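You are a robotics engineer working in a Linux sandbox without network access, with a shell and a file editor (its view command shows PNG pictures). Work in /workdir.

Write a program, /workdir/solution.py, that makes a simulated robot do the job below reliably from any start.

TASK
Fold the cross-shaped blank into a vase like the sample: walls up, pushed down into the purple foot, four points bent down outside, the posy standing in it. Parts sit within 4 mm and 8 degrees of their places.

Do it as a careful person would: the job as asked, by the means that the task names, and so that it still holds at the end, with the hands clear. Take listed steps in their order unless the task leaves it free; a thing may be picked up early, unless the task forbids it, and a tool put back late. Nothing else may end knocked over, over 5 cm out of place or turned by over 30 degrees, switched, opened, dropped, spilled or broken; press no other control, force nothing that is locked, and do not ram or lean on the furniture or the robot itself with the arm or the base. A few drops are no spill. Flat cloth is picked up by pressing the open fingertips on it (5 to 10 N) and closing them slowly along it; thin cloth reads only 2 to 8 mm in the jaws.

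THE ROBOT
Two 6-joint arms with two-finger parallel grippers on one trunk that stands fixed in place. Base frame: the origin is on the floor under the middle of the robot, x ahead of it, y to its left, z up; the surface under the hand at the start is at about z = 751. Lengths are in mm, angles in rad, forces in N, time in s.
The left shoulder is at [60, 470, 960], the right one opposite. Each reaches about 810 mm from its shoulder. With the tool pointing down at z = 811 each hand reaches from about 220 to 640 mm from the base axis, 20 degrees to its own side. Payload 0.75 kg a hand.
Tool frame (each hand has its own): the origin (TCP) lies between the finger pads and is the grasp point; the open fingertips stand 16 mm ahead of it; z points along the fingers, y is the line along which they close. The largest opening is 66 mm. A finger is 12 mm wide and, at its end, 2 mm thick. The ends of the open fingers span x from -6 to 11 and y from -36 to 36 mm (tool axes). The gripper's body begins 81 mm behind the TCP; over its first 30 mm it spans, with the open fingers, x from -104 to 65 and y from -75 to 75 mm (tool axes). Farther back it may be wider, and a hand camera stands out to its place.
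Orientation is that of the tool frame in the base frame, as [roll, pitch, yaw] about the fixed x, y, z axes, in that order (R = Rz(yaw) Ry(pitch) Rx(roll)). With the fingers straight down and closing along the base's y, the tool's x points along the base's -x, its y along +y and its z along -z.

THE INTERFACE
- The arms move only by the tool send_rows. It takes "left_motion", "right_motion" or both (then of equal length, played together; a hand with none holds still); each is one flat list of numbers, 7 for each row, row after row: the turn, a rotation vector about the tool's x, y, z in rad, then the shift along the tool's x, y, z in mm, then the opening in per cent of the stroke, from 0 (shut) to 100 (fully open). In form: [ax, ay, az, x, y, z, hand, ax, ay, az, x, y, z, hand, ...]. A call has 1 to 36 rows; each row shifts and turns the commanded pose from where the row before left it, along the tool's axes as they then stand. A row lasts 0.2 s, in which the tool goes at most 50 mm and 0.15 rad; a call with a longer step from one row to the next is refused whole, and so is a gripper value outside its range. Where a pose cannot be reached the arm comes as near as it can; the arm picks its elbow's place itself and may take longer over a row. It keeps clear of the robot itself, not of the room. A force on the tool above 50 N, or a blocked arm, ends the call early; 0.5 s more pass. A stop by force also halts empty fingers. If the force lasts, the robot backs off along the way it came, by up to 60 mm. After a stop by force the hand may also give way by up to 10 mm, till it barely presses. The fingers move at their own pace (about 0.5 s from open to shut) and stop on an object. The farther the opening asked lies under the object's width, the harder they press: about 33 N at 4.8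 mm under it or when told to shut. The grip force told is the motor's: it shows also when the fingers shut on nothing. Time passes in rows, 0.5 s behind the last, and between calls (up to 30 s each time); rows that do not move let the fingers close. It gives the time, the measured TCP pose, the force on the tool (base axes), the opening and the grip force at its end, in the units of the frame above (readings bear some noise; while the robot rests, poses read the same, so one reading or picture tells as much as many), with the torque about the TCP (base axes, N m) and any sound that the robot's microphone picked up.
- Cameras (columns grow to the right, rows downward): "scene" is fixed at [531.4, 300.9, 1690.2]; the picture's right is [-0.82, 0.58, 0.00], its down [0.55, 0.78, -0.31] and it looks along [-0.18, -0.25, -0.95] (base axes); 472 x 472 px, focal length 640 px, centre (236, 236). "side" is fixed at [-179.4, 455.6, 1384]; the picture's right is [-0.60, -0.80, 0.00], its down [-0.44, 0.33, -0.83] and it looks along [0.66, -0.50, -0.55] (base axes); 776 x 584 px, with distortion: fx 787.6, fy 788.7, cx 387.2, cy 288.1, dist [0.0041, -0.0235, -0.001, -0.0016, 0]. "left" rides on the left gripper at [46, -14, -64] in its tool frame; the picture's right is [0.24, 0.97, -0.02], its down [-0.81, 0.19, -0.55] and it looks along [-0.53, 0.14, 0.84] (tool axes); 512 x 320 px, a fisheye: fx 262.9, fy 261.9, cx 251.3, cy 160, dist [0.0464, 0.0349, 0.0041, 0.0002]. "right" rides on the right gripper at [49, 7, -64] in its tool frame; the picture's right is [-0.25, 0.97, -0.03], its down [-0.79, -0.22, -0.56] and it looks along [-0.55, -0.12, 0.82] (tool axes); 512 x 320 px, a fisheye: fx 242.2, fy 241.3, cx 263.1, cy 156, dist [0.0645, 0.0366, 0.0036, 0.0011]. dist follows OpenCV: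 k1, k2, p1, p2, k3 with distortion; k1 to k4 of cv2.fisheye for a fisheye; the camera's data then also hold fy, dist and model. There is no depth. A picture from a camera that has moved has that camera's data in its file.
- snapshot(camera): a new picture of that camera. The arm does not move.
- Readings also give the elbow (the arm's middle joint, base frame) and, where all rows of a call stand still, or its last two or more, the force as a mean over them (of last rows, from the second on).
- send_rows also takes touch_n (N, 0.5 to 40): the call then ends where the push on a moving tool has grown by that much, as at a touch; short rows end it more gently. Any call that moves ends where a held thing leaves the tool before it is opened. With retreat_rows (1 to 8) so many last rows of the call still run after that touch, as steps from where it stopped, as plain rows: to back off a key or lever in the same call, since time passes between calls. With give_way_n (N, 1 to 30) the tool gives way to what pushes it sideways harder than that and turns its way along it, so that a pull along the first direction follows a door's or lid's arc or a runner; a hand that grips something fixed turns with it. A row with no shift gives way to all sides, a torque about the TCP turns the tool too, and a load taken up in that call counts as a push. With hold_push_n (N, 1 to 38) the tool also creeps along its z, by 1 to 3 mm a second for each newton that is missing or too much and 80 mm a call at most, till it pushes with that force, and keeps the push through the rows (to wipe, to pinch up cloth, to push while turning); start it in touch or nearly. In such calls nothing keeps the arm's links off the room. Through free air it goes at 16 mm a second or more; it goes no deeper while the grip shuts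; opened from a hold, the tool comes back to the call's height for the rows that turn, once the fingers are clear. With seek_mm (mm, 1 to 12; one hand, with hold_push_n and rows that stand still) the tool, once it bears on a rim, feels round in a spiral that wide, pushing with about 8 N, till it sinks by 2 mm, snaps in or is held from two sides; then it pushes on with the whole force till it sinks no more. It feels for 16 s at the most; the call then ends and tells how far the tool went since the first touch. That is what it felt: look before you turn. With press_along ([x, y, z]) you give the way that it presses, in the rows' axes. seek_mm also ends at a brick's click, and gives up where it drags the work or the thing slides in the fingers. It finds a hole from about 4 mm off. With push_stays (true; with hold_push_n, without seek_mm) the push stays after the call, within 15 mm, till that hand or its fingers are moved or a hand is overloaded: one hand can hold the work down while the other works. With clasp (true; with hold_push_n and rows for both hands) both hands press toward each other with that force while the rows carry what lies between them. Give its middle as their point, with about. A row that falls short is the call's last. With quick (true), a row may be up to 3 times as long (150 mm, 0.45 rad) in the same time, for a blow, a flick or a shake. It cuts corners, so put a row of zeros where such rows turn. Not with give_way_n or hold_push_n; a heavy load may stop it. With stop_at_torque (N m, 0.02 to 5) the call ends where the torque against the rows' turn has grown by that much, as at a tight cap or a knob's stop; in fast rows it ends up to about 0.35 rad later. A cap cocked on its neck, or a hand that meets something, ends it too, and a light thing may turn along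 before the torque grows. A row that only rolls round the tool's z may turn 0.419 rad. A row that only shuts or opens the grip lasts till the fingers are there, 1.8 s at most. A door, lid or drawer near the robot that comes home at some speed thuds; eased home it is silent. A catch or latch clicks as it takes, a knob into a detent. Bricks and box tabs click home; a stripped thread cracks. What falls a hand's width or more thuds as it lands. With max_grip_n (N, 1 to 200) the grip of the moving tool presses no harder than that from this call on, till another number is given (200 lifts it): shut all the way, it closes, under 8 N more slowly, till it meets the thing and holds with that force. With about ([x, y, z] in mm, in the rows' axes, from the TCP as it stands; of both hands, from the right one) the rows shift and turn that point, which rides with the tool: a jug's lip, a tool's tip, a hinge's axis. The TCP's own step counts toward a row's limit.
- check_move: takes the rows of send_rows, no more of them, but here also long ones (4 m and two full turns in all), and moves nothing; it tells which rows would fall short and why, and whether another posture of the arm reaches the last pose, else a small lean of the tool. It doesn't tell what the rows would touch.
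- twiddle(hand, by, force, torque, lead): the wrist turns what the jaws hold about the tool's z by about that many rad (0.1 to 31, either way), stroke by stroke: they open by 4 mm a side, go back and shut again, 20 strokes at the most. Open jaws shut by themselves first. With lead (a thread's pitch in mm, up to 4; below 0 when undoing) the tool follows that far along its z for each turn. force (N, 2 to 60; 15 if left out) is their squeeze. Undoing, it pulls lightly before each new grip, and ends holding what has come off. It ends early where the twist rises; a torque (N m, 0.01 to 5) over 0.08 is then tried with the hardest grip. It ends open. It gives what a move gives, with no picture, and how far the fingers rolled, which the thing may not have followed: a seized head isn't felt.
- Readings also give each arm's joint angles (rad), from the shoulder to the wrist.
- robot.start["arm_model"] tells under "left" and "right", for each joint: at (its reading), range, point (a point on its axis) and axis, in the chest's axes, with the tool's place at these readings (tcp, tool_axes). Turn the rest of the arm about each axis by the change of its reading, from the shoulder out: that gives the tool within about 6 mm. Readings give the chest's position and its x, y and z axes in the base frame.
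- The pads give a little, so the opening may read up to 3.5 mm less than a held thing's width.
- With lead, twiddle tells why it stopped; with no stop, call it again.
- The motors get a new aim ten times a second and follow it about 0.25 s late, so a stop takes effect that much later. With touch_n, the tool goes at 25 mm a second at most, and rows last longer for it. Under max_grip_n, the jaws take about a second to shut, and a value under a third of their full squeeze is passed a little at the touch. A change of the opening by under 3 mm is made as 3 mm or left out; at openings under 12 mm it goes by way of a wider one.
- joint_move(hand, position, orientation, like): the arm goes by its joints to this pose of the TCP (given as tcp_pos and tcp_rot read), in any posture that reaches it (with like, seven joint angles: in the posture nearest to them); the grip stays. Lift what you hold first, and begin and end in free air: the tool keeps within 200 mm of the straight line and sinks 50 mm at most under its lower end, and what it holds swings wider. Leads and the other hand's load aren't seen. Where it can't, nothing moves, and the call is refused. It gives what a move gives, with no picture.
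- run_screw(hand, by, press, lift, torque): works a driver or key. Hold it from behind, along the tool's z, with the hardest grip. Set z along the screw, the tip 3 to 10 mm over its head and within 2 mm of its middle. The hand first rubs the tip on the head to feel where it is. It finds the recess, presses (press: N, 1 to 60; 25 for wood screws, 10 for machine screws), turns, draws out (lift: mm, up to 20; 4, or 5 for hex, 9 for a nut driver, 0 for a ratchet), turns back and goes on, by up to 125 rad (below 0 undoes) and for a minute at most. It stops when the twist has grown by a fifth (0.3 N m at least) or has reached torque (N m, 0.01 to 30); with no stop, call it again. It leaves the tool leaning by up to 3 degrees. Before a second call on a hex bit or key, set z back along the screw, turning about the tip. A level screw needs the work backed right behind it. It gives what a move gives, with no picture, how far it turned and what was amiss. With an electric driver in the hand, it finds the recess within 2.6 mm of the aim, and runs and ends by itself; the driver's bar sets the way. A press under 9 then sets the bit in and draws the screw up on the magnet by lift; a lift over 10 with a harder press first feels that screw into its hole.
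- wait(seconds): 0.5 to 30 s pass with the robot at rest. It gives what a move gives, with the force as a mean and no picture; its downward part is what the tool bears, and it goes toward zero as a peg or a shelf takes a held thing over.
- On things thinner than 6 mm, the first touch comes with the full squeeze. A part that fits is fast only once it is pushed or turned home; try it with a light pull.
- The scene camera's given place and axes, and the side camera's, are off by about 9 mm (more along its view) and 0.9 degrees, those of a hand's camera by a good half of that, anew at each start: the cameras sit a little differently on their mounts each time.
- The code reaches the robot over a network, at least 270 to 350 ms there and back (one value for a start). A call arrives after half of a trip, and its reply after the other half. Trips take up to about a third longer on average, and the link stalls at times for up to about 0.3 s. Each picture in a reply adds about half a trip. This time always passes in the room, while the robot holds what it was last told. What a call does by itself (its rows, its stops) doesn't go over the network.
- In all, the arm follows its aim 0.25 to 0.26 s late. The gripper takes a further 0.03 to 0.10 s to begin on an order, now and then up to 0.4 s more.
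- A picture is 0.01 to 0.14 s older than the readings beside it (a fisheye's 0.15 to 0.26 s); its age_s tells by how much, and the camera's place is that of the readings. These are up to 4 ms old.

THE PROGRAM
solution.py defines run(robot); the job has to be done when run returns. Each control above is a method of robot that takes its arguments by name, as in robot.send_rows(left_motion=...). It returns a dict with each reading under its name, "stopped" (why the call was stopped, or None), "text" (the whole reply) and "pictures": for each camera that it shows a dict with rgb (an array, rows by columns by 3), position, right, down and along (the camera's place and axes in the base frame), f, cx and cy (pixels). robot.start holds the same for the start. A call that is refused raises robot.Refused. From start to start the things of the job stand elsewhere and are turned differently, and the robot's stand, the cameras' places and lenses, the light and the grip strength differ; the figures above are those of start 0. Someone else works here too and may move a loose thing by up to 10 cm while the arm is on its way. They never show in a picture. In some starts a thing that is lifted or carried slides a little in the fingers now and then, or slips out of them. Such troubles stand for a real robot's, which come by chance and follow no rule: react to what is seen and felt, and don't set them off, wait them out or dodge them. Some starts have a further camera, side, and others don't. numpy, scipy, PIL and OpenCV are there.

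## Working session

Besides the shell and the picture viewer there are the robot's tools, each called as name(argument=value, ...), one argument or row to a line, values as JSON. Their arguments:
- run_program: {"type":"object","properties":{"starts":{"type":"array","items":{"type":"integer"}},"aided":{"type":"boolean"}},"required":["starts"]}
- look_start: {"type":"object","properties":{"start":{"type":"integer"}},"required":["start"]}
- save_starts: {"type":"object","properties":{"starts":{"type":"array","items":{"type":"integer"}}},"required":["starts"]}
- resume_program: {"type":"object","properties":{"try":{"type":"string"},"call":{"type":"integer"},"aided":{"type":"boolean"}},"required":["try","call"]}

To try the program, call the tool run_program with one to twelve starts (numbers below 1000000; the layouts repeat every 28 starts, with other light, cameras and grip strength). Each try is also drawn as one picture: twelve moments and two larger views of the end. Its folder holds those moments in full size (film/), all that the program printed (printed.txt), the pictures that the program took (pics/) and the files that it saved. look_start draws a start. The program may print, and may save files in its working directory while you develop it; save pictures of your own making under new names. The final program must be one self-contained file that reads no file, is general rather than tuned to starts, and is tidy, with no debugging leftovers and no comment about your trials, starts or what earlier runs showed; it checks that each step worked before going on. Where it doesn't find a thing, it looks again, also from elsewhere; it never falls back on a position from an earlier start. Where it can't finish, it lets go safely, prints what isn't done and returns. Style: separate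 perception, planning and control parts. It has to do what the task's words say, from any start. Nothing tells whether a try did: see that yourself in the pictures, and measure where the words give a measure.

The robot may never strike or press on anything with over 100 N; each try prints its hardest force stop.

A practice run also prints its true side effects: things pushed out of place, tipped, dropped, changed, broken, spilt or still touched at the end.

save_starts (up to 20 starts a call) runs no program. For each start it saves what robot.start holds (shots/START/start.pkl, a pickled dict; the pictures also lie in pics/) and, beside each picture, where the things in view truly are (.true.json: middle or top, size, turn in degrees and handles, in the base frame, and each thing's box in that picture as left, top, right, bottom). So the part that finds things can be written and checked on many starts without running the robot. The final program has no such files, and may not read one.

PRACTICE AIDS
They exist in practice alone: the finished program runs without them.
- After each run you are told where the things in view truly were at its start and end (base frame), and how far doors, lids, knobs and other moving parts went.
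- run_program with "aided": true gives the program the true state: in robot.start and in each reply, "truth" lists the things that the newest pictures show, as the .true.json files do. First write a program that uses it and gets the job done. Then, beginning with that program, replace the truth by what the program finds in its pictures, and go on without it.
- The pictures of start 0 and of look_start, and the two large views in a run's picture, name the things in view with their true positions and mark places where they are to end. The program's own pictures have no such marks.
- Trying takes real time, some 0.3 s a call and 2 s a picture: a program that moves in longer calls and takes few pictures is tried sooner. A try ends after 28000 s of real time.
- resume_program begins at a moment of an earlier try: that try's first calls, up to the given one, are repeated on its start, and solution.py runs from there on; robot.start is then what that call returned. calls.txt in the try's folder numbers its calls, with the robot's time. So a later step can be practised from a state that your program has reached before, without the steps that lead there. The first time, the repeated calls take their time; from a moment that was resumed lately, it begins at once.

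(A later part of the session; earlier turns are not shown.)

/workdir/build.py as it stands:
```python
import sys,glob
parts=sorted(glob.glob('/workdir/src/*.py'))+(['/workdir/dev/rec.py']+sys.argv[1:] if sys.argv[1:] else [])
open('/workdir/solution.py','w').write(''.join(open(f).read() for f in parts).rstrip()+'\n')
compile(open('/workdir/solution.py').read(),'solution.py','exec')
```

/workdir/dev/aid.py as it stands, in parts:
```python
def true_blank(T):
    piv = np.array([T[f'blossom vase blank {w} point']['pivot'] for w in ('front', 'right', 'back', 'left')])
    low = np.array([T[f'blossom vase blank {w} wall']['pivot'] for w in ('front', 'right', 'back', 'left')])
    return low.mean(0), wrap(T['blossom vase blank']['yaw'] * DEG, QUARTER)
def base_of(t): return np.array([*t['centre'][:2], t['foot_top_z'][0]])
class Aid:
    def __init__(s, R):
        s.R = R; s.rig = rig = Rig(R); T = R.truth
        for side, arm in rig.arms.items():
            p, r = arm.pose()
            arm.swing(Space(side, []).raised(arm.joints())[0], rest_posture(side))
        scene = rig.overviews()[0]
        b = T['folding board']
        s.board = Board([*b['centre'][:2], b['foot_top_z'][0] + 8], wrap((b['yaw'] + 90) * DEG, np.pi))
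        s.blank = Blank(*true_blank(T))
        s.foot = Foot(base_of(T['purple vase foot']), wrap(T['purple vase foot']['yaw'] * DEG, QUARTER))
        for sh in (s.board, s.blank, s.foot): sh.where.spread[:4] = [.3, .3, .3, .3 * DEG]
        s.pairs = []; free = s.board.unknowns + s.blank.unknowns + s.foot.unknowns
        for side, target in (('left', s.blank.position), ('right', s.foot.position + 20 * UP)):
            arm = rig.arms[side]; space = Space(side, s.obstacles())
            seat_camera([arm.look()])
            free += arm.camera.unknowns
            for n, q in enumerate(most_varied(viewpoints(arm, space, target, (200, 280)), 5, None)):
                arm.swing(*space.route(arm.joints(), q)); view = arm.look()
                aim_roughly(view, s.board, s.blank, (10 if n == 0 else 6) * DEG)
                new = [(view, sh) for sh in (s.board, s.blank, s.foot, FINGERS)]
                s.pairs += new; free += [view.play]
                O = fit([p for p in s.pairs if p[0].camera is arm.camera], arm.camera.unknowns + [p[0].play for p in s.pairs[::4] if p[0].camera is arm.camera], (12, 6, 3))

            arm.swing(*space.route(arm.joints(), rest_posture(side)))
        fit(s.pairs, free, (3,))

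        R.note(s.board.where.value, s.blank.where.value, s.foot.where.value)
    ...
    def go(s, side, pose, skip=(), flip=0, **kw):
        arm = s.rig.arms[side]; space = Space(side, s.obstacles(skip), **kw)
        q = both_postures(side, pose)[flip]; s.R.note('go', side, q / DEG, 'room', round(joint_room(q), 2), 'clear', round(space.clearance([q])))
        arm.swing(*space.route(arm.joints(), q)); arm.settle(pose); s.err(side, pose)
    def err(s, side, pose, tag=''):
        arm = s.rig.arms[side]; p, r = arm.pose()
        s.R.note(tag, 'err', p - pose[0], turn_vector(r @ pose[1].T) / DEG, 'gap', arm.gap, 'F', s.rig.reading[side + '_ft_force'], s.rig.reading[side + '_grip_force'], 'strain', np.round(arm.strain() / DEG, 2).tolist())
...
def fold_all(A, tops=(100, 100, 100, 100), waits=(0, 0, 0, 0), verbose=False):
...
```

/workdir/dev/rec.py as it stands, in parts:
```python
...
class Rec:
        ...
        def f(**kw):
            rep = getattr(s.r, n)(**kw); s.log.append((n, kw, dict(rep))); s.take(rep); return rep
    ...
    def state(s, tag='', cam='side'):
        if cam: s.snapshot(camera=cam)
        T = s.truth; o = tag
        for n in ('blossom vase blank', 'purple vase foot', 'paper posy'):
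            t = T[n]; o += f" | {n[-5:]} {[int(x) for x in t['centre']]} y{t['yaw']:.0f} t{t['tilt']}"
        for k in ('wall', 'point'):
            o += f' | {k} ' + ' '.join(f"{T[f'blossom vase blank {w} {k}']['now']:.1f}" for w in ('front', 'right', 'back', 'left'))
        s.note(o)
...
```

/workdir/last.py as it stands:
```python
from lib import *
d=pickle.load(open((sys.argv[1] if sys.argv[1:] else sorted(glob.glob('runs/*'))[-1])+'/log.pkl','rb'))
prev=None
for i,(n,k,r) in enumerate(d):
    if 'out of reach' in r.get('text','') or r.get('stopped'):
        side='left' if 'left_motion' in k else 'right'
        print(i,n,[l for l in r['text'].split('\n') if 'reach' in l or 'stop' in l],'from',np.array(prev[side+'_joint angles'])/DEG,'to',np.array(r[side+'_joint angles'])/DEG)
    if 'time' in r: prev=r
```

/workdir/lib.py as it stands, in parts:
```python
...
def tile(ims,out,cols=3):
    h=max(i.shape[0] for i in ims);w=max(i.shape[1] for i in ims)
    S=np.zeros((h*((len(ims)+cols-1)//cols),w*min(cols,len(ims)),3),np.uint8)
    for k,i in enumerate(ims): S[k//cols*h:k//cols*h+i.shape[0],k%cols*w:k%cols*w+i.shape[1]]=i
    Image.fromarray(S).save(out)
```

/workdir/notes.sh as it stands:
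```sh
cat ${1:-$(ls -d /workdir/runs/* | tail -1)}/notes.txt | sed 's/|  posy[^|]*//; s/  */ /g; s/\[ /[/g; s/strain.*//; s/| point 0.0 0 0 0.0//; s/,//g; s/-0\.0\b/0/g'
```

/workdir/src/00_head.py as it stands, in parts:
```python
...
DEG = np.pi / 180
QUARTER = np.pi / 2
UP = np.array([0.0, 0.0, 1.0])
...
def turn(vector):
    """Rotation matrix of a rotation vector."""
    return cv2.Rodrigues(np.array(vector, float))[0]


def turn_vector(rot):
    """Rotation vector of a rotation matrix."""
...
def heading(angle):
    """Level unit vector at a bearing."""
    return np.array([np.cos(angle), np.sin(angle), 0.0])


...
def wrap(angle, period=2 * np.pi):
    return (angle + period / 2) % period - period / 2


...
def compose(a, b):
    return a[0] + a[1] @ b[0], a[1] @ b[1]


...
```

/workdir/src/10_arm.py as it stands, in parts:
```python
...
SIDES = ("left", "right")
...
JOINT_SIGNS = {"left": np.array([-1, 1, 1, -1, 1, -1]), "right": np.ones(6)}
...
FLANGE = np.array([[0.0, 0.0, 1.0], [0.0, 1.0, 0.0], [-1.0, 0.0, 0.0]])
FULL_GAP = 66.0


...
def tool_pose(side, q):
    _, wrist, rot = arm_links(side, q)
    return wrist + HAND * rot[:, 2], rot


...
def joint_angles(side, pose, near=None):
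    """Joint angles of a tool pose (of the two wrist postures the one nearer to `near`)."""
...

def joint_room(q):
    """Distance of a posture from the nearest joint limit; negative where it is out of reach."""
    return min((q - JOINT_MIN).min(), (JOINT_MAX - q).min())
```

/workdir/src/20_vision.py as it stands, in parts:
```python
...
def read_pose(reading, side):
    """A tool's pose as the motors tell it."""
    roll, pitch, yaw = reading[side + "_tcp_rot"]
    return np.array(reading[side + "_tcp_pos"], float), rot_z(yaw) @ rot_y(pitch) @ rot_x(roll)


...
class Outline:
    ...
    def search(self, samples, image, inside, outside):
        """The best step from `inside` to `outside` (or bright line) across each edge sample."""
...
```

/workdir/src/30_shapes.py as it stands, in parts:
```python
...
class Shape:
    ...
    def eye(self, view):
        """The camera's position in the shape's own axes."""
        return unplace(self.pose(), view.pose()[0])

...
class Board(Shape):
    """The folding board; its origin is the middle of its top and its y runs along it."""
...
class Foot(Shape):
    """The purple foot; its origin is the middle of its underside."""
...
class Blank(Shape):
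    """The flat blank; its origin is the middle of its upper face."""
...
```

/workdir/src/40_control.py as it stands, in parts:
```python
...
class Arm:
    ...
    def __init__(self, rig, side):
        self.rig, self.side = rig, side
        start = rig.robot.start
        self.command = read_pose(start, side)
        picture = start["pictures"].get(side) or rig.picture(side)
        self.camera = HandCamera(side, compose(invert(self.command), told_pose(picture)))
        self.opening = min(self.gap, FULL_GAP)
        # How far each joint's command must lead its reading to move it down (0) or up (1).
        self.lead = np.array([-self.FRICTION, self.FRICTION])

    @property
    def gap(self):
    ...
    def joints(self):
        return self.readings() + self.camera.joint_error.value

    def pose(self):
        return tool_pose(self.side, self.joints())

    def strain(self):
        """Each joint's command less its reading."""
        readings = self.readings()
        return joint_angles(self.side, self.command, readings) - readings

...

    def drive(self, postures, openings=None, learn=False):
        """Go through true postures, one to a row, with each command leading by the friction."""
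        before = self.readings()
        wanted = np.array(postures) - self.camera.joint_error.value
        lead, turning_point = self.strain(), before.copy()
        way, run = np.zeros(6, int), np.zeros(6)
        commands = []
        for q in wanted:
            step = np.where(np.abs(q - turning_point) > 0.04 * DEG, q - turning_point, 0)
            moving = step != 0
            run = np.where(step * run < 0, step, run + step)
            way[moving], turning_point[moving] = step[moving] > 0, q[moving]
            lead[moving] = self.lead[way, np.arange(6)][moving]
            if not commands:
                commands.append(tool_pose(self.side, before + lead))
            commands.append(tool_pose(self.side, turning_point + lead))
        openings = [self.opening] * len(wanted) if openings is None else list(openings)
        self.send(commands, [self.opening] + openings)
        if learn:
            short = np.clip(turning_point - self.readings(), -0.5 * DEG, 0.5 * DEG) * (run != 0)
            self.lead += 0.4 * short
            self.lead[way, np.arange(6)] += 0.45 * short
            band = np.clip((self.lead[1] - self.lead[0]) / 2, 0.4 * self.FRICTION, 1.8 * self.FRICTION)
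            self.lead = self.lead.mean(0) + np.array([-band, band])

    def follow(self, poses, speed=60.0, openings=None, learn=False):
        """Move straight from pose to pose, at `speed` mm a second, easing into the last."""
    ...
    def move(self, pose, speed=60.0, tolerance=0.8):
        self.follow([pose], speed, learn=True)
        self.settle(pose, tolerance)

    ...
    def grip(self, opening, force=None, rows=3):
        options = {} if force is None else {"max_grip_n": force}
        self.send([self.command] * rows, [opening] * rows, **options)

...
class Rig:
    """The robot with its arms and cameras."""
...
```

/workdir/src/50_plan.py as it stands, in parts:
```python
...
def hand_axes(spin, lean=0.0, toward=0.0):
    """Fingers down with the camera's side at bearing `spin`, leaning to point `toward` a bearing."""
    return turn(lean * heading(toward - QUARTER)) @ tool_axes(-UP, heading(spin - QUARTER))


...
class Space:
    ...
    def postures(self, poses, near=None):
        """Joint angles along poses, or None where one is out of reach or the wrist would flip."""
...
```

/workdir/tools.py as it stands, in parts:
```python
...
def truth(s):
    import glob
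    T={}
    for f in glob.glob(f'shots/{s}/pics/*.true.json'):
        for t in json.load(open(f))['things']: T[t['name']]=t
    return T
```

run_program(
  starts=[7],
  aided=true,
)

```text
start 7: the program ran to its end; ended at 325 s after 131 calls; force stops 0; side effects: none; picture: runs/015_start7/film.png
truly, at the start (base frame, mm): purple vase foot middle [408.0, -130.0, 778.0], turned -58.0 degrees; blossom vase blank middle [366.0, 89.0, 790.0], turned -112.0 degrees; paper posy middle [280.0, -266.0, 846.0], turned -86.0 degrees; sample vase middle [387.0, -311.0, 857.0], turned -95.0 degrees; blossom vase blank right point middle [325.0, -14.0, 790.0], turned to -0.0 degrees (shut -122.0, open 0.0); blossom vase blank right wall middle [343.0, 30.0, 790.0], turned to -0.2 degrees (shut 90.0, open 0.0); blossom vase blank front wall middle [308.0, 112.0, 790.0], turned to -0.1 degrees (shut 90.0, open 0.0); blossom vase blank front point middle [263.0, 130.0, 790.0], turned to -0.0 degrees (shut -122.0, open 0.0); blossom vase blank back wall middle [425.0, 66.0, 790.0], turned to -0.1 degrees (shut 90.0, open 0.0); blossom vase blank left wall middle [389.0, 148.0, 790.0], turned to -0.2 degrees (shut 90.0, open 0.0); folding board middle [355.0, -63.0, 771.0], turned -95.0 degrees; blossom vase blank back point middle [469.0, 48.0, 790.0], turned to -0.0 degrees (shut -122.0, open 0.0); blossom vase blank left point middle [407.0, 192.0, 790.0], turned to -0.0 degrees (shut -122.0, open 0.0); bone folder middle [573.0, -401.0, 755.0], turned -50.0 degrees; wooden plaque middle [476.0, -545.0, 754.0], turned -130.0 degrees; eraser middle [605.0, -571.0, 758.0], turned -40.0 degrees
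truly, at the end (base frame, mm): purple vase foot middle [414.0, -122.0, 778.0], turned -58.0 degrees; blossom vase blank middle [414.0, -122.0, 768.0], turned -148.0 degrees; paper posy middle [280.0, -266.0, 846.0], turned -86.0 degrees; blossom vase blank right point middle [386.0, -141.0, 852.0], turned to -19.5 degrees (shut -122.0, open 0.0); blossom vase blank back point middle [431.0, -150.0, 852.0], turned to -24.2 degrees (shut -122.0, open 0.0); blossom vase blank left point middle [439.0, -108.0, 853.0], turned to -6.6 degrees (shut -122.0, open 0.0); blossom vase blank front point middle [396.0, -95.0, 852.0], turned to -23.8 degrees (shut -122.0, open 0.0); blossom vase blank right wall middle [391.0, -137.0, 804.0], turned to 88.0 degrees (shut 90.0, open 0.0); blossom vase blank back wall middle [428.0, -145.0, 804.0], turned to 89.4 degrees (shut 90.0, open 0.0); blossom vase blank front wall middle [400.0, -100.0, 805.0], turned to 87.5 degrees (shut 90.0, open 0.0); blossom vase blank left wall middle [437.0, -109.0, 805.0], turned to 88.8 degrees (shut 90.0, open 0.0); folding board middle [355.0, -62.0, 771.0], turned -95.0 degrees; sample vase middle [387.0, -311.0, 857.0], turned -95.0 degrees; lilac blossom paper middle [625.0, -157.0, 753.0], its own corners [[670.0, -87.0, 752.0], [652.0, -236.0, 752.0], [652.0, -236.0, 752.0], [670.0, -87.0, 752.0]], 51% lying open; cotton swab middle [648.0, -18.0, 789.0], turned -100.0 degrees; cotton swab middle [651.0, -18.0, 789.0], turned 18.0 degrees
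truly, parts that move: blossom vase blank right point turns from -122 (shut) to 0 (open) degrees: -0 at the start, -41.8 to -0 on the way, -19.5 at the end; blossom vase blank right wall turns from 90 (shut) to 0 (open) degrees: -0.2 at the start, -0.5 to 107.8 on the way, 88 at the end; blossom vase blank front wall turns from 90 (shut) to 0 (open) degrees: -0.1 at the start, -0.6 to 114.7 on the way, 87.5 at the end; blossom vase blank front point turns from -122 (shut) to 0 (open) degrees: -0 at the start, -50.9 to -0 on the way, -23.8 at the end; blossom vase blank back wall turns from 90 (shut) to 0 (open) degrees: -0.1 at the start, -0.5 to 97 on the way, 89.4 at the end; blossom vase blank left wall turns from 90 (shut) to 0 (open) degrees: -0.2 at the start, -0.2 to 97.3 on the way, 88.8 at the end; blossom vase blank back point turns from -122 (shut) to 0 (open) degrees: -0 at the start, -51.3 to -0 on the way, -24.2 at the end; blossom vase blank left point turns from -122 (shut) to 0 (open) degrees: -0 at the start, -20 to -0 on the way, -6.6 at the end
```

```bash
cd /workdir && sh notes.sh | sed 's/| foot .408 -130 778. y-58 t0//'; python last.py
```

```text
[31] [355.5 -62.7 759.7 -0.1 0. 0. ] [366.7 89.4 790.6 -0.4 -0. 0. ] [408.7 -130.5 760. 0.6 0. 0. ]
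[37] shut | blank [366 85 797] y-113 t14  | wall -0.1 -0.5 -0.5 0.9 | point 0.0 0 0 0.0
[37] held [0.2 0. 62. ]
[39] top 100 | blank [368 88 791] y-111 t2  | wall -0.1 -0.4 -0.3 97.3 | point 0.0 0 0 0
[39] err [2.1 0.6 1.2] [-0.3 0. 0.2] gap 0.0 F [-7.3 10.0 1.2] 33.0 
[41] down | blank [368 90 792] y-28 t3  | wall -0.1 -0.3 -0.3 64.4 | point 0.0 0 0 0
[43] open | blank [368 90 790] y-28 t0  | wall -0.1 -0.3 -0.3 49.3 | point 0.0 0 0 0
[45] away | blank [368 90 790] y-27 t0  | wall -0.1 -0.3 -0.3 48.3 | point 0.0 0 0 0.0
[51] shut | blank [367 86 799] y-28 t15  | wall -0.2 -0.4 0 47.6 | point 0.0 0 0 0.0
[51] held [-0.7 0. 62.5]
[53] top 100 | blank [367 88 792] y-26 t3  | wall -0.2 0.7 97.0 47.6 | point 0.0 0 0 0.0
[53] err [0.8 1.1 1.6] [-0.2 -0.1 0.3] gap 0.0 F [-4.5 6.9 1.4] 30.9 
[56] down | blank [366 90 793] y62 t4  | wall -0.2 0.6 63.5 47.6 | point 0.0 0 0 0.0
[58] open | blank [366 90 790] y61 t0  | wall -0.2 0.4 55.7 47.4 | point 0.0 0 0 0.0
[60] away | blank [366 90 790] y61 t0  | wall -0.2 0.4 55.7 47.4 | point 0.0 0 0 0.0
[66] shut | blank [364 87 797] y61 t14  | wall -0.6 0.6 54.6 47.2 | point 0 0 0 0.0
[66] held [-0.3 0. 62. ]
[68] top 110 | blank [367 88 791] y62 t2  | wall 0.2 107.8 54.6 46.6 | point 0 0 0 0.0
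[68] err [0.8 0.5 1. ] [-0.2 -0.1 0.5] gap 0.0 F [-5.4 10.6 0.5] 33.6 
[70] down | blank [366 88 792] y152 t3  | wall 0.2 64.5 54.6 45.2 | point 0 0 0 0.0
[72] open | blank [366 88 790] y152 t0  | wall 0.2 55.0 54.5 45.2 | point 0 0 0 0.0
[74] away | blank [366 88 790] y152 t0  | wall 0.2 55.0 54.5 45.2 | point 0 0 0 0.0
[80] shut | blank [366 86 799] y152 t15  | wall -0.5 53.6 54.2 44.1 | point 0 0 0 0
[80] held [-0.3 0. 60.5]
[82] top 118 | blank [367 88 792] y153 t3  | wall 114.7 53.5 53.3 44.1 | point 0 0 0 0
[82] err [1.3 0.8 1.9] [-0.1 -0.2 0.2] gap 0.0 F [-5.8 12.1 1.3] 29.6 
[85] lifted | blank [364 90 851] y152 t5  | wall 52.7 53.5 52.7 44.0 | point 0 0 0 0
[93] over | blank [409 -131 803] y-148 t4  | wall 51.4 53.5 52.7 44.0 | point 0 0 0 0
[95] down | blank [407 -131 795] y-148 t4  | wall 51.4 53.9 52.7 44.0 | point 0 0 0 0
[97] open | blank [408 -130 793] y-148 t1  | wall 51.4 53.9 52.6 44.0 | point 0 0 0 0
[99] placed | blank [408 -130 793] y-148 t1  | wall 51.4 53.9 52.6 44.0 | point 0 0 0 0
[101] go right [44.2 29.1 74. 0. 76.9 12.5] room 0.67 clear 60
[107] err [1.1 -0.1 -2.1] [-0.1 0.1 -0.2] gap 0.0 F [0.4 1.3 3.9] 25.6 
[110] 30 err [-0.4 -1.2 0.1] [-0.4 0.2 0.7] gap 0.0 F [-3.1 -2.5 4.5] 25.8 
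[111] | blank [408 -130 789] y-148 t0  | wall 64.8 66.6 65.4 64.4 | point -0.3 0 -0.7 0
[112] 25 err [1.4 0.1 4. ] [0.1 -0.1 -0.2] gap 0.0 F [-2.0 -0.3 7.6] 25.8 
[113] | blank [410 -129 788] y-149 t0 | foot [410 -129 778] y-59 t0 | wall 66.9 67.6 66.9 69.5 | point -5.2 0 -4.7 0
[114] 20 err [2.1 1.1 8.7] [0.5 -0.4 0.5] gap 0.0 F [-2.0 -1.4 13.0] 26.2 
[115] | blank [411 -127 788] y-148 t0 | foot [411 -128 778] y-58 t0 | wall 68.2 68.1 68.0 75.7 | point -6.8 0 -7.8 0
[116] 15 err [3.9 3.3 13.4] [0.9 -1.1 0.2] gap 0.0 F [0.9 1.2 16.0] 25.5 
[117] | blank [413 -126 787] y-148 t0 | foot [413 -126 778] y-58 t0 | wall 70.4 67.0 69.9 83.5 | point -9.6 0 -8.8 0
[118] 10 err [4.9 3.8 18.2] [1.1 -1.2 -0.2] gap 0.0 F [-1.6 -3.2 21.3] 26.4 
[119] | blank [414 -125 787] y-149 t0 | foot [413 -125 778] y-59 t0 | wall 70.7 67.4 71.2 84.1 | point -10.7 0 -13.1 -1.9
[120] 60 err [1.3 1. -0.1] [0.2 -0. 0.3] gap 0.0 F [0.4 0.3 -5.7] 25.6 
[121] | blank [413 -124 792] y-149 t1 | foot [413 -124 778] y-59 t0 | wall 60.5 58.1 55.6 51.6 | point -2.5 0 -1.4 -1.3
[122] 10 err [5.5 4.1 18.5] [0.9 -1.2 0.1] gap 0.0 F [-2.8 -3.6 22.4] 25.7 
[123] | blank [418 -120 787] y-148 t2 | foot [417 -120 778] y-58 t0 | wall 68.2 69.5 78.0 85.3 | point -19.6 -5.6 -34.3 -1.5
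[124] 5 err [6.9 5.4 21.7] [1.4 -1.4 0. ] gap 0.0 F [-1.2 -3.3 24.6] 25.7 
[125] | blank [418 -119 777] y-148 t2 | foot [417 -120 778] y-58 t0 | wall 85.3 85.1 89.1 89.2 | point -50.9 -40.2 -51.3 -15.8
[126] 0 err [5.3 4.3 11.4] [1.1 -1.2 -0.2] gap 0.0 F [0.7 0.9 13.8] 25.8 
[127] | blank [416 -122 770] y-148 t2 | foot [415 -122 778] y-58 t0 | wall 86.8 87.8 89.4 88.4 | point -46.7 -41.7 -46.6 -19.1
[128] -5 err [5.3 4.9 14.6] [1.1 -1.1 0.2] gap 0.0 F [1.3 1.2 18.1] 25.6 
[129] | blank [416 -121 769] y-148 t2 | foot [415 -122 778] y-58 t0 | wall 87.1 87.8 89.4 88.7 | point -47.1 -41.8 -46.7 -20.0
[130] 130 err [0.3 1.1 -0.4] [0.4 -0. -0.1] gap 0.0 F [1.1 -0.3 -5.3] 25.6 
[131] | blank [414 -122 768] y-148 t1 | foot [414 -122 778] y-58 t0 | wall 87.5 88.0 89.4 88.8 | point -23.8 -19.5 -24.2 -6.6
```

```bash
cd /workdir && cat > pk.py <<'EOF'
import sys,pickle,glob
from lib import *
# usage: pk.py run idx,idx,... x0,y0,x1,y1 scale cols
run=glob.glob(f'runs/{sys.argv[1]}*')[0];d=pickle.load(open(run+'/log.pkl','rb'))
b=[int(x) for x in sys.argv[3].split(',')];k=float(sys.argv[4]);ims=[]
for i in sys.argv[2].split(','):
    p=list(d[int(i)][2]['pictures'].values())[0]['rgb'][b[1]:b[3],b[0]:b[2]]
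    im=cv2.resize(np.ascontiguousarray(p),None,fx=k,fy=k,interpolation=cv2.INTER_CUBIC);cv2.putText(im,i,(4,16),0,.5,(255,255,0),1);ims.append(im)
tile(ims,'v/a.png',int(sys.argv[5]))
EOF
python pk.py 015 45,74,99,111,119,123,129,131 200,130,580,480 1 4
```

```text
(no output)
```

View /workdir/v/a.png

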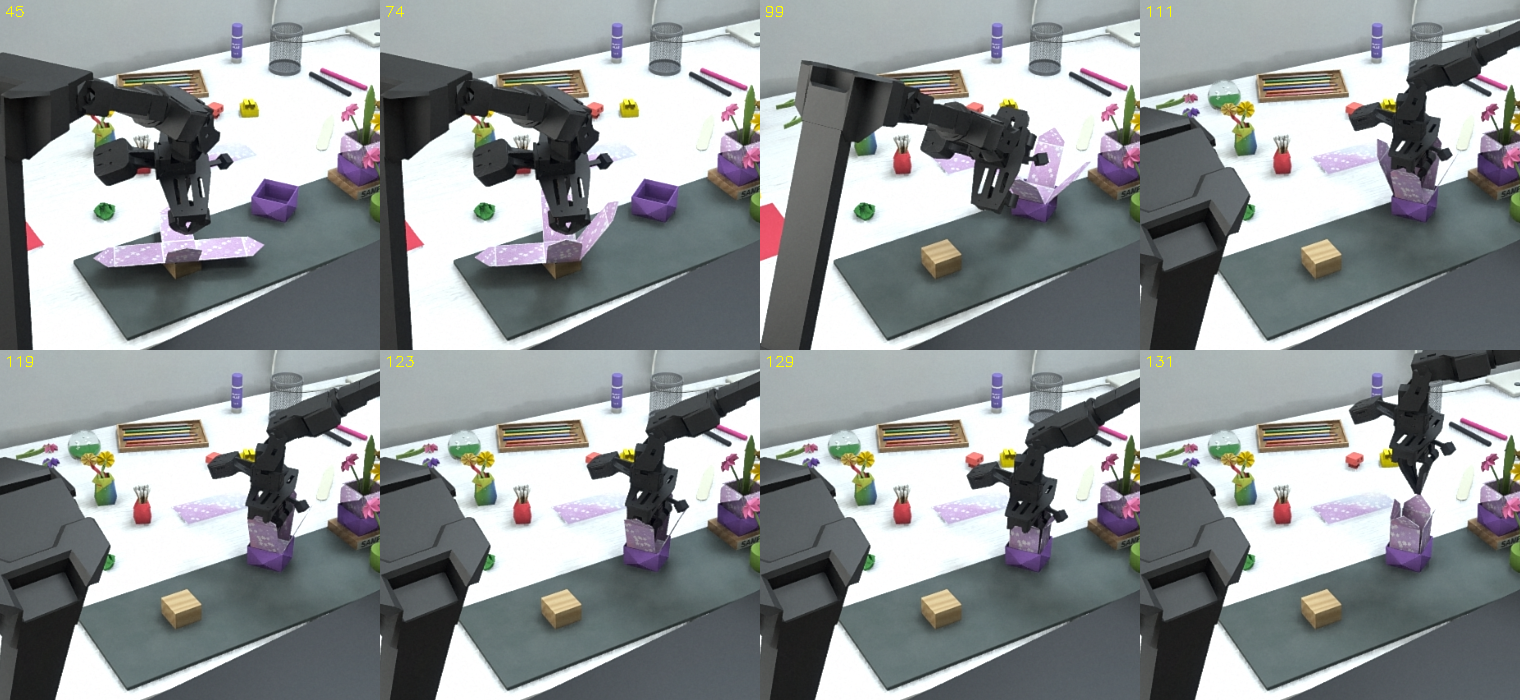

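```bash
cd /workdir && cat > k2.py <<'EOF'
from lib import *
def jac(side,q):
    p,r=tool_pose(side,q);J=[]
    for i in range(6):
        e=np.eye(6)[i]*1e-5;p2,r2=tool_pose(side,q+e);J.append([*(p2-p),*turn_vector(r2@r.T)])
    return np.array(J).T*1e5
for run in ('008_start0','012_start7','015_start7'):
    d=pickle.load(open(f'runs/{run}/log.pkl','rb'))
    for side in SIDES:
        cmd=read_pose(d[0][2],side);X=[];Y=[]
        for n,k,r in d:
            if n=='send_rows' and side+'_motion' in k:
                for row in np.array(k[side+'_motion']).reshape(-1,7): cmd=compose(cmd,(row[3:6],turn(row[:3])))
                q=np.delete(r[side+'_joint angles'],2)*JOINT_SIGNS[side];q=joint_angles(side,read_pose(r,side),q)
                X.append(joint_angles(side,cmd,q)-q);Y.append(-jac(side,q).T@[*r[side+'_ft_force'],*np.multiply(r[side+'_moment'],1000)])
        X=np.array(X);Y=np.array(Y)/1000
        F=[np.polyfit(X[:,j],Y[:,j],1) for j in range(6)]
        print(run,side,'k',np.array([f[0] for f in F]),'zero at',np.array([-f[1]/f[0] for f in F])/DEG,'res',np.array([np.std(np.polyval(f,X[:,j])-Y[:,j]) for j,f in enumerate(F)]))
EOF
python k2.py
```

```text
008_start0 left k [  0.59 124.54  61.74   2.13  19.27   1.86] zero at [9.43 0.09 0.35 0.9  0.98 0.36] res [0.72 0.71 1.42 0.55 1.11 0.09]
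008_start0 right k [ -54.84   -7.16  109.26   30.08 -143.44   -0.81] zero at [ 0.34  3.99 -0.53 -0.25  0.35 -2.57] res [0.61 1.34 1.85 0.17 2.03 0.1 ]
012_start7 left k [ 13.82 122.1   32.22   5.33  17.     6.42] zero at [-0.49  0.13  0.46  1.26  0.4  -0.31] res [0.91 1.15 1.39 0.34 1.33 0.09]
012_start7 right k [ 15.56 183.01  56.95  12.5  107.41   0.97] zero at [-0.2  -0.97 -1.19  0.53 -0.57 -0.66] res [0.63 1.36 1.99 0.19 1.1  0.07]
015_start7 left k [87.98 81.03 67.93  0.4  64.13  3.13] zero at [-0.17 -0.06  0.14 16.97  0.44 -0.45] res [0.81 0.86 1.65 0.35 1.14 0.08]
015_start7 right k [  4.23 170.85  61.34  17.14  80.69   4.63] zero at [ 0.18 -0.91 -0.7   0.51 -0.74 -0.32] res [0.48 1.56 2.   0.16 1.16 0.08]
```

```bash
cd /workdir && python - <<'EOF'
s=open('src/10_arm.py').read()
s=s.replace('''FULL_GAP = 66.0
''','''STIFFNESS = np.array([43.0, 265.0, 227.0, 78.0, 37.0, 10.4]) * 1000
FULL_GAP = 66.0
''')
s=s.replace('''def joint_room(q):''','''def joint_give(side, q, force):
    """How far the joints' commands must lead for the tool to push with a force."""
    position = tool_pose(side, q)[0]
    levers = np.array([tool_pose(side, q + step)[0] - position for step in 1e-4 * np.eye(6)]) * 1e4
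    return levers @ force / STIFFNESS


def joint_room(q):''')
open('src/10_arm.py','w').write(s)
s=open('src/40_control.py').read()
s=s.replace('''        self.lead = np.array([-self.FRICTION, self.FRICTION])
''','''        self.lead = np.array([-self.FRICTION, self.FRICTION])
        self.give = np.zeros(6)
''')
s=s.replace("def drive(self, postures, openings=None, learn=False):","def drive(self, postures, openings=None, learn=False, push=0.0):")
s=s.replace("lead, turning_point = self.strain(), before.copy()","lead, turning_point = np.clip(self.strain() - self.give, *self.lead), before.copy()\n        self.give = joint_give(self.side, postures[-1], -push * UP)")
s=s.replace("before + lead))","before + lead + self.give))").replace("turning_point + lead))","turning_point + lead + self.give))")
open('src/40_control.py','w').write(s)
EOF
cat >> dev/aid.py <<'EOF'
def sink(A, G, pose, limit, force=0, verbose=False):
    R = A.R
    for _ in range(60):
        z = G.pose()[0][2]
        if z < pose[0][2] + 0.5: break
        P = (np.array([*pose[0][:2], max(z - 2, pose[0][2])]), pose[1])
        G.drive([joint_angles(G.side, P, G.joints())], push=force)
        moved = z - G.pose()[0][2]
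        if verbose: A.err(G.side, pose, f'f{force}')
        if moved < 1:
            if force >= limit: break
            force += 2.5
        elif moved > 3.5: force = max(0, force - 1.5)
    A.err(G.side, pose, f'f{force}'); R.state()
EOF
sed -i 's/^        fit(s.pairs, free, (3,))$/&\n        R.note("CAL", {side: (np.round(a.camera.joint_error.value, 5).tolist(), np.round(a.camera.error.value, 4).tolist()) for side, a in rig.arms.items()})/' dev/aid.py
cat > dev/e5.py <<'EOF'

def experiment(R):
    A = Aid(R); fold_all(A, (105,) * 4, (10,) * 4)
    G = A.rig.arms['right']; foot = lambda: base_of(R.truth['purple vase foot'])
    spin = A.foot.yaw + np.pi
    G.grip(0)
    at = lambda h, spin, r=0: (foot() + (h + 15.5) * UP - 3.7 * heading(spin) + r * heading(spin - QUARTER), hand_axes(spin))
    A.go('right', at(150, spin), skip=('blank',), gap=0); G.move(at(42, spin))
    for h in (26, 20, 10, 0): sink(A, G, at(h, spin), 25, 0 if h == 26 else 5, True)
    G.follow([at(135, spin)]); R.state('out')
    for sp in (spin, spin - QUARTER):
        G.grip(14); G.move(at(135, sp)); G.move(at(95, sp)); G.grip(66); R.state('spread')
        for h in (82, 77, 72): sink(A, G, at(h, sp), 25, 0 if h == 82 else 5)
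        R.wait(seconds=10); G.follow([at(135, sp)]); R.state('out')
EOF
python build.py dev/aid.py dev/e5.py
```

```text
(no output)
```

run_program(
  starts=[7],
  aided=true,
)

```text
start 7: the program ran to its end; ended at 437 s after 180 calls; force stops 0; side effects: none; picture: runs/016_start7/film.png
truly, at the start (base frame, mm): purple vase foot middle [408.0, -130.0, 778.0], turned -58.0 degrees; blossom vase blank middle [366.0, 89.0, 790.0], turned -112.0 degrees; paper posy middle [280.0, -266.0, 846.0], turned -86.0 degrees; sample vase middle [387.0, -311.0, 857.0], turned -95.0 degrees; blossom vase blank right point middle [325.0, -14.0, 790.0], turned to -0.0 degrees (shut -122.0, open 0.0); blossom vase blank right wall middle [343.0, 30.0, 790.0], turned to -0.2 degrees (shut 90.0, open 0.0); blossom vase blank front wall middle [308.0, 112.0, 790.0], turned to -0.1 degrees (shut 90.0, open 0.0); blossom vase blank front point middle [263.0, 130.0, 790.0], turned to -0.0 degrees (shut -122.0, open 0.0); blossom vase blank back wall middle [425.0, 66.0, 790.0], turned to -0.1 degrees (shut 90.0, open 0.0); blossom vase blank left wall middle [389.0, 148.0, 790.0], turned to -0.2 degrees (shut 90.0, open 0.0); folding board middle [355.0, -63.0, 771.0], turned -95.0 degrees; blossom vase blank back point middle [469.0, 48.0, 790.0], turned to -0.0 degrees (shut -122.0, open 0.0); blossom vase blank left point middle [407.0, 192.0, 790.0], turned to -0.0 degrees (shut -122.0, open 0.0); bone folder middle [573.0, -401.0, 755.0], turned -50.0 degrees; wooden plaque middle [476.0, -545.0, 754.0], turned -130.0 degrees; eraser middle [605.0, -571.0, 758.0], turned -40.0 degrees
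truly, at the end (base frame, mm): purple vase foot middle [429.0, -137.0, 778.0], turned -58.0 degrees; blossom vase blank middle [429.0, -137.0, 764.0], turned -148.0 degrees; paper posy middle [280.0, -266.0, 846.0], turned -86.0 degrees; blossom vase blank back point middle [446.0, -164.0, 849.0], turned to -19.8 degrees (shut -122.0, open 0.0); blossom vase blank left point middle [456.0, -120.0, 849.0], turned to -8.1 degrees (shut -122.0, open 0.0); blossom vase blank right point middle [397.0, -157.0, 841.0], turned to -77.2 degrees (shut -122.0, open 0.0); blossom vase blank front point middle [408.0, -104.0, 841.0], turned to -79.1 degrees (shut -122.0, open 0.0); blossom vase blank right wall middle [407.0, -151.0, 801.0], turned to 90.0 degrees (shut 90.0, open 0.0); blossom vase blank back wall middle [443.0, -160.0, 801.0], turned to 88.2 degrees (shut 90.0, open 0.0); blossom vase blank front wall middle [415.0, -114.0, 801.0], turned to 89.0 degrees (shut 90.0, open 0.0); blossom vase blank left wall middle [452.0, -122.0, 801.0], turned to 87.3 degrees (shut 90.0, open 0.0); folding board middle [355.0, -63.0, 771.0], turned -95.0 degrees; sample vase middle [387.0, -311.0, 857.0], turned -95.0 degrees; lilac blossom paper middle [625.0, -157.0, 753.0], its own corners [[670.0, -87.0, 752.0], [652.0, -236.0, 752.0], [652.0, -236.0, 752.0], [670.0, -87.0, 752.0]], 51% lying open; cotton swab middle [648.0, -18.0, 789.0], turned -100.0 degrees; cotton swab middle [651.0, -18.0, 789.0], turned 18.0 degrees
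truly, parts that move: blossom vase blank right point turns from -122 (shut) to 0 (open) degrees: -0 at the start, -129.7 to -0 on the way, -77.2 at the end; blossom vase blank right wall turns from 90 (shut) to 0 (open) degrees: -0.2 at the start, -0.6 to 101.4 on the way, 90 at the end; blossom vase blank front wall turns from 90 (shut) to 0 (open) degrees: -0.1 at the start, -0.4 to 100.9 on the way, 89 at the end; blossom vase blank front point turns from -122 (shut) to 0 (open) degrees: -0 at the start, -133 to -0 on the way, -79.1 at the end; blossom vase blank back wall turns from 90 (shut) to 0 (open) degrees: -0.1 at the start, -0.5 to 100.6 on the way, 88.2 at the end; blossom vase blank left wall turns from 90 (shut) to 0 (open) degrees: -0.2 at the start, -0.8 to 100.2 on the way, 87.3 at the end; blossom vase blank back point turns from -122 (shut) to 0 (open) degrees: -0 at the start, -39.1 to -0 on the way, -19.8 at the end; blossom vase blank left point turns from -122 (shut) to 0 (open) degrees: -0 at the start, -21.4 to -0 on the way, -8.1 at the end
```

```bash
cd /workdir && sh notes.sh | sed 's/| foot .408 -130 778. y-58 t0//'; python last.py
```

```text
[31] CAL {'left': ([-0.02316 0.00669 -0.01 0.05052 -0.00289 -0.03348] [-3.2503 -0.4817 5.5721 0.003 0.0008 0.0018]) 'right': ([0.01379 -0.00068 0.00549 -0.02751 -0.02283 0.01014] [-3.2128 -0.1535 11.1393 -0.0008 0.0114 0.0031])}
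[31] [355.4 -62.7 759.7 -0.1 0. 0. ] [366.7 89.4 790.6 -0.4 -0. 0. ] [408.7 -130.5 760. 0.6 0. 0. ]
[43] away | blank [369 87 790] y-28 t0  | wall -0.1 -0.3 -0.5 56.8 | point 0.0 0 0 0.0
[55] away | blank [367 89 790] y62 t0  | wall 0.5 0.1 57.8 54.9 | point 0.0 0 0 0.0
[67] away | blank [368 88 790] y151 t0  | wall 0.1 57.6 56.5 54.6 | point 0 0 0 0.0
[78] lifted | blank [366 91 851] y151 t3  | wall 51.6 56.4 55.8 52.9 | point 0 0 0 0
[87] placed | blank [408 -130 792] y-148 t1  | wall 50.0 56.1 55.8 54.0 | point 0 0 0 0
[89] go right [44.2 29.1 74. 0. 76.9 12.6] room 0.67 clear 60
[95] err [-0.9 0.9 -0.2] [0. -0. 0.1] gap 0.0 F [9.8 11.0 0.4] 26.4 
[102] f0 err [1. -0.3 14.5] [0. -0.2 0.3] gap 0.0 F [-7.1 -7.0 1.5] 25.9 
[103] f0 err [0.7 1.5 13.1] [0.2 -0.3 0.3] gap 0.0 F [-1.0 -1.9 2.2] 26.0 
[104] f0 err [-0. 0.1 11.3] [0.1 -0. 0.2] gap 0.0 F [1.0 2.0 2.9] 26.0 
[105] f0 err [0.8 -0.4 8.6] [-0.1 0.1 -0. ] gap 0.0 F [-8.4 -8.1 2.2] 26.4 
[106] f0 err [0.9 -0.5 7. ] [0.1 -0.1 -0. ] gap 0.0 F [1.7 0.9 3.4] 26.1 
[107] f0 err [1.2 -0.6 6.1] [0.2 -0.1 -0. ] gap 0.0 F [2.3 1.1 3.6] 25.6 
[108] f2.5 err [0.6 -0.8 4. ] [-0.1 0.2 -0. ] gap 0.0 F [-8.5 -8.3 4.1] 26.0 
[109] f2.5 err [1.6 0.1 3. ] [0.2 -0.2 -0. ] gap 0.0 F [5.6 3.9 8.8] 25.7 
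[110] f5.0 err [1.6 0.2 3. ] [0.1 -0.4 0.1] gap 0.0 F [3.4 2.2 10.0] 25.6 
[111] f7.5 err [1.5 0.2 3. ] [0. -0.4 0.1] gap 0.0 F [0.5 -1.0 11.8] 25.7 
[112] f10.0 err [1.4 0.2 2.9] [0. -0.4 0.1] gap 0.0 F [0.1 -1.3 13.1] 26.1 
[113] f12.5 err [1.4 0.2 2.8] [0.1 -0.4 0.2] gap 0.0 F [-0.8 -0.6 15.3] 26.1 
[114] f15.0 err [1.4 0.2 2.7] [0.1 -0.4 0.2] gap 0.0 F [6.0 3.4 18.9] 25.9 
[115] f17.5 err [1.4 0.1 2.6] [0.1 -0.4 0.1] gap 0.0 F [-1.0 -3.3 20.1] 25.8 
[116] f20.0 err [1.5 0.2 2.2] [0.2 -0.5 0.1] gap 0.0 F [6.6 4.1 23.9] 26.3 
[117] f22.5 err [-6.1 -6.2 -17.6] [-1.4 1.4 -0. ] gap 0.0 F [2.4 -0.2 7.0] 25.5 
[117] f21.0 err [-6.1 -6.2 -17.6] [-1.4 1.4 -0. ] gap 0.0 F [2.4 -0.2 7.0] 25.5 
[118] | blank [405 -132 764] y-148 t1 | foot [405 -133 778] y-58 t0 | wall 91.1 87.7 86.4 89.6 | point -38.1 -22.6 -33.4 -4.3
[118] f5 err [-3.1 -3.2 -11.6] [-1.4 1.4 -0. ] gap 0.0 F [2.4 -0.2 7.0] 25.5 
[119] | blank [405 -132 764] y-148 t1 | foot [405 -133 778] y-58 t0 | wall 91.1 87.7 86.4 89.6 | point -38.1 -22.6 -33.4 -4.3
[119] f5 err [-3.1 -3.2 -1.6] [-1.4 1.4 -0. ] gap 0.0 F [2.4 -0.2 7.0] 25.5 
[120] | blank [405 -132 764] y-148 t1 | foot [405 -133 778] y-58 t0 | wall 91.1 87.7 86.4 89.6 | point -38.1 -22.6 -33.3 -4.3
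[121] f5 err [-1.5 -0.8 8.3] [-0. 0.2 0.2] gap 0.0 F [7.0 5.4 3.0] 25.9 
[122] f7.5 err [-0. 1.1 8.1] [0.1 -0. 0.2] gap 0.0 F [-4.1 -5.0 13.2] 25.6 
[123] f10.0 err [0.5 1.2 7.7] [0.2 -0.4 0.1] gap 0.0 F [3.1 3.6 15.2] 25.7 
[124] f12.5 err [0.6 1.3 7.6] [0.3 -0.3 0. ] gap 0.0 F [-1.0 0.1 15.5] 25.4 
[125] f15.0 err [0.7 1.5 7.5] [0.4 -0.2 -0.1] gap 0.0 F [-4.5 -3.8 17.0] 25.8 
[126] f17.5 err [0.7 1.5 7.4] [0.4 -0.2 -0.1] gap 0.0 F [-2.6 -2.7 20.2] 25.4 
[127] f20.0 err [0.6 1.6 7.3] [0.4 -0.2 -0.2] gap 0.0 F [-6.1 -4.8 22.3] 25.7 
[128] f22.5 err [0.8 1.6 7.2] [0.5 -0.3 -0.2] gap 0.0 F [4.6 6.3 27.3] 25.5 
[129] f25.0 err [0.9 1.7 7.1] [0.6 -0.2 -0.2] gap 0.0 F [4.1 4.3 28.1] 25.4 
[129] f25.0 err [0.9 1.7 7.1] [0.6 -0.2 -0.2] gap 0.0 F [4.1 4.3 28.1] 25.4 
[130] | blank [407 -129 764] y-149 t0 | foot [407 -130 778] y-59 t0 | wall 91.1 88.1 87.4 89.2 | point -38.2 -22.6 -39.1 -1.3
[132] out | blank [407 -129 764] y-149 t0 | foot [407 -130 778] y-59 t0 | wall 89.9 88.1 87.3 89.1 | point -17.8 -22.6 -19.5 -1.3
[138] spread | blank [407 -130 764] y-149 t0 | foot [407 -130 778] y-59 t0 | wall 88.8 88.2 88.2 89.0 | point -27.3 -22.6 -27.3 -1.3
[145] f1.0 err [-0.4 -0.1 -0.1] [0. -0.1 0. ] gap 65.3 F [3.1 4.1 3.7] 0.0 
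[146] | blank [409 -131 764] y-148 t0 | foot [409 -132 778] y-58 t0 | wall 89.8 88.2 86.8 89.1 | point -79.8 -22.6 -36.6 -1.3
[149] f5 err [-3.3 -0.3 -2.4] [-0.2 0.5 -0.1] gap 65.7 F [-7.3 -4.8 4.4] 0.0 
[150] | blank [410 -136 764] y-148 t0 | foot [410 -137 778] y-58 t0 | wall 89.8 88.1 87.0 89.2 | point -112.8 -22.6 -21.0 -1.3
[151] f5 err [-3. 1.1 0.3] [0. -0.1 0.4] gap 65.7 F [7.7 7.5 1.7] 0.1 
[152] | blank [410 -137 766] y-148 t3 | foot [411 -139 780] y-58 t3 | wall 90.0 88.2 86.9 89.1 | point -132.8 -22.6 -18.2 -1.3
[155] out | blank [415 -145 764] y-148 t0 | foot [415 -145 778] y-58 t0 | wall 89.4 88.4 87.9 88.8 | point -79.2 -22.6 -19.8 -1.3
[165] spread | blank [414 -145 765] y-148 t1 | foot [415 -145 778] y-58 t0 | wall 89.3 89.4 87.9 87.6 | point -79.1 -35.4 -19.8 -16.1
[172] f2.0 err [-2.2 -1.6 -0.6] [-0.4 0.5 0.1] gap 66.0 F [-1.4 -0.7 2.7] 0.0 
[173] | blank [417 -143 764] y-148 t0 | foot [418 -143 778] y-58 t0 | wall 89.2 89.6 88.0 87.3 | point -79.1 -83.4 -19.8 -18.4
[174] f3.5 err [-1.6 -1.8 -0.7] [-0.4 0.5 -0. ] gap 65.7 F [-9.3 -6.4 3.2] 0.0 
[175] | blank [420 -142 764] y-148 t0 | foot [421 -141 778] y-58 t0 | wall 89.1 90.0 88.1 86.9 | point -79.1 -106.4 -19.8 -21.2
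[176] f3.5 err [-2.1 -2.6 0.3] [-0.5 0.3 -0.1] gap 65.7 F [-8.1 -7.0 3.5] 0.1 
[177] | blank [422 -141 766] y-148 t3 | foot [423 -140 780] y-58 t3 | wall 89.1 90.0 88.2 87.0 | point -79.1 -129.7 -19.8 -18.7
[180] out | blank [429 -137 764] y-148 t0 | foot [429 -137 778] y-58 t0 | wall 89.0 90.0 88.2 87.3 | point -79.1 -77.2 -19.8 -8.1
```

```bash
cd /workdir && cat > mkres.py <<'EOF'
from lib import *
import re
run,call=glob.glob(f'runs/{sys.argv[1]}*')[0],int(sys.argv[2])
d=pickle.load(open(run+'/log.pkl','rb'));out={}
for side in SIDES:
    cmd=read_pose(d[0][2],side)
    for n,k,r in d[:call+1]:
        if n=='send_rows' and side+'_motion' in k:
            for row in np.array(k[side+'_motion']).reshape(-1,7): cmd=compose(cmd,(row[3:6],turn(row[:3])))
    out[side]=(cmd[0].tolist(),cmd[1].tolist())
cal=re.search(r'CAL (.*)',open(run+'/notes.txt').read())[1]
open('dev/res.py','w').write(f'''
class Aid(Aid):
    def __init__(s, R):
        s.R = R; s.rig = Rig(R); R.snapshot(camera='side'); R.snapshot(camera='scene'); T = R.truth
        for side, a in s.rig.arms.items():
            a.camera.joint_error.value[:], a.camera.error.value[:] = {cal}[side]
            a.command = tuple(np.array(x) for x in {out}[side])
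        b = T['folding board']
        s.board = Board([*b['centre'][:2], b['foot_top_z'][0] + 8], wrap((b['yaw'] + 90) * DEG, np.pi))
        s.blank = Blank(*true_blank(T))
        s.foot = Foot(base_of(T['purple vase foot']), wrap(T['purple vase foot']['yaw'] * DEG, QUARTER))
''')
EOF
python mkres.py 016 131; grep -E '^ *13[01]\b' runs/016_start7/calls.txt | cut -c1-100
cat >> dev/aid.py <<'EOF'
def bend(A, G, way, hold, verbose=True, depth=20):
    """way: bearing of the point that is bent"""
    R = A.R; top = base_of(R.truth['purple vase foot']) + 78 * UP
    spin = min((way + QUARTER, way - QUARTER), key=lambda s: abs(joint_angles(G.side, (top, hand_axes(s)))[5]))
    def at(r, h, gap, tilt=0):
        """outer fingertip's pad at radius r and height h"""
        axes = hand_axes(spin, tilt * DEG, way); outer = axes[:, 1] * np.sign(axes[:, 1] @ heading(way))
        return top + r * heading(way) + h * UP - gap / 2 * outer - axes @ [3.7, 0, 15.5], axes
    def go(tag, *steps, speed=15):
        G.follow([at(*s) for s in steps], speed, [s[2] for s in steps])
        if verbose: A.err(G.side, at(*steps[-1]), tag); R.state()
    G.grip(14); G.move(at(7, 50, 14)); G.move(at(7, 12, 14, 10))
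    go('spread', (20, 12, 40, 10), (28, 12, 50, 10), (44, 10, 66, 10), speed=5)
    go('flat', (45, -3, 66, 0))
    go('close', (45, -4, 24, 0))
    go('down', (43, -12, 21, 0), (38, -depth, 14, 0))
    go('in', (34, -depth, 14, 0))
    G.grip(0); A.err(G.side, at(34, -depth, 14)); R.state('pinch')
    if hold: R.wait(seconds=hold)
    G.follow([at(43, -8, 26), at(43, 50, 26)], 20, [26, 26]); R.state('out')
EOF
cat > dev/e6.py <<'EOF'

def experiment(R):
    A = Aid(R); G = A.rig.arms['right']
    for k, hold in enumerate((0, 5, 15, 30)): bend(A, G, A.foot.yaw + k * QUARTER, hold, k < 2)
    for _ in range(4): R.wait(seconds=30); R.state()
EOF
python build.py dev/aid.py dev/res.py dev/e6.py
```

```text
130 345.7 s snapshot
131 349.8 s send_rows
```

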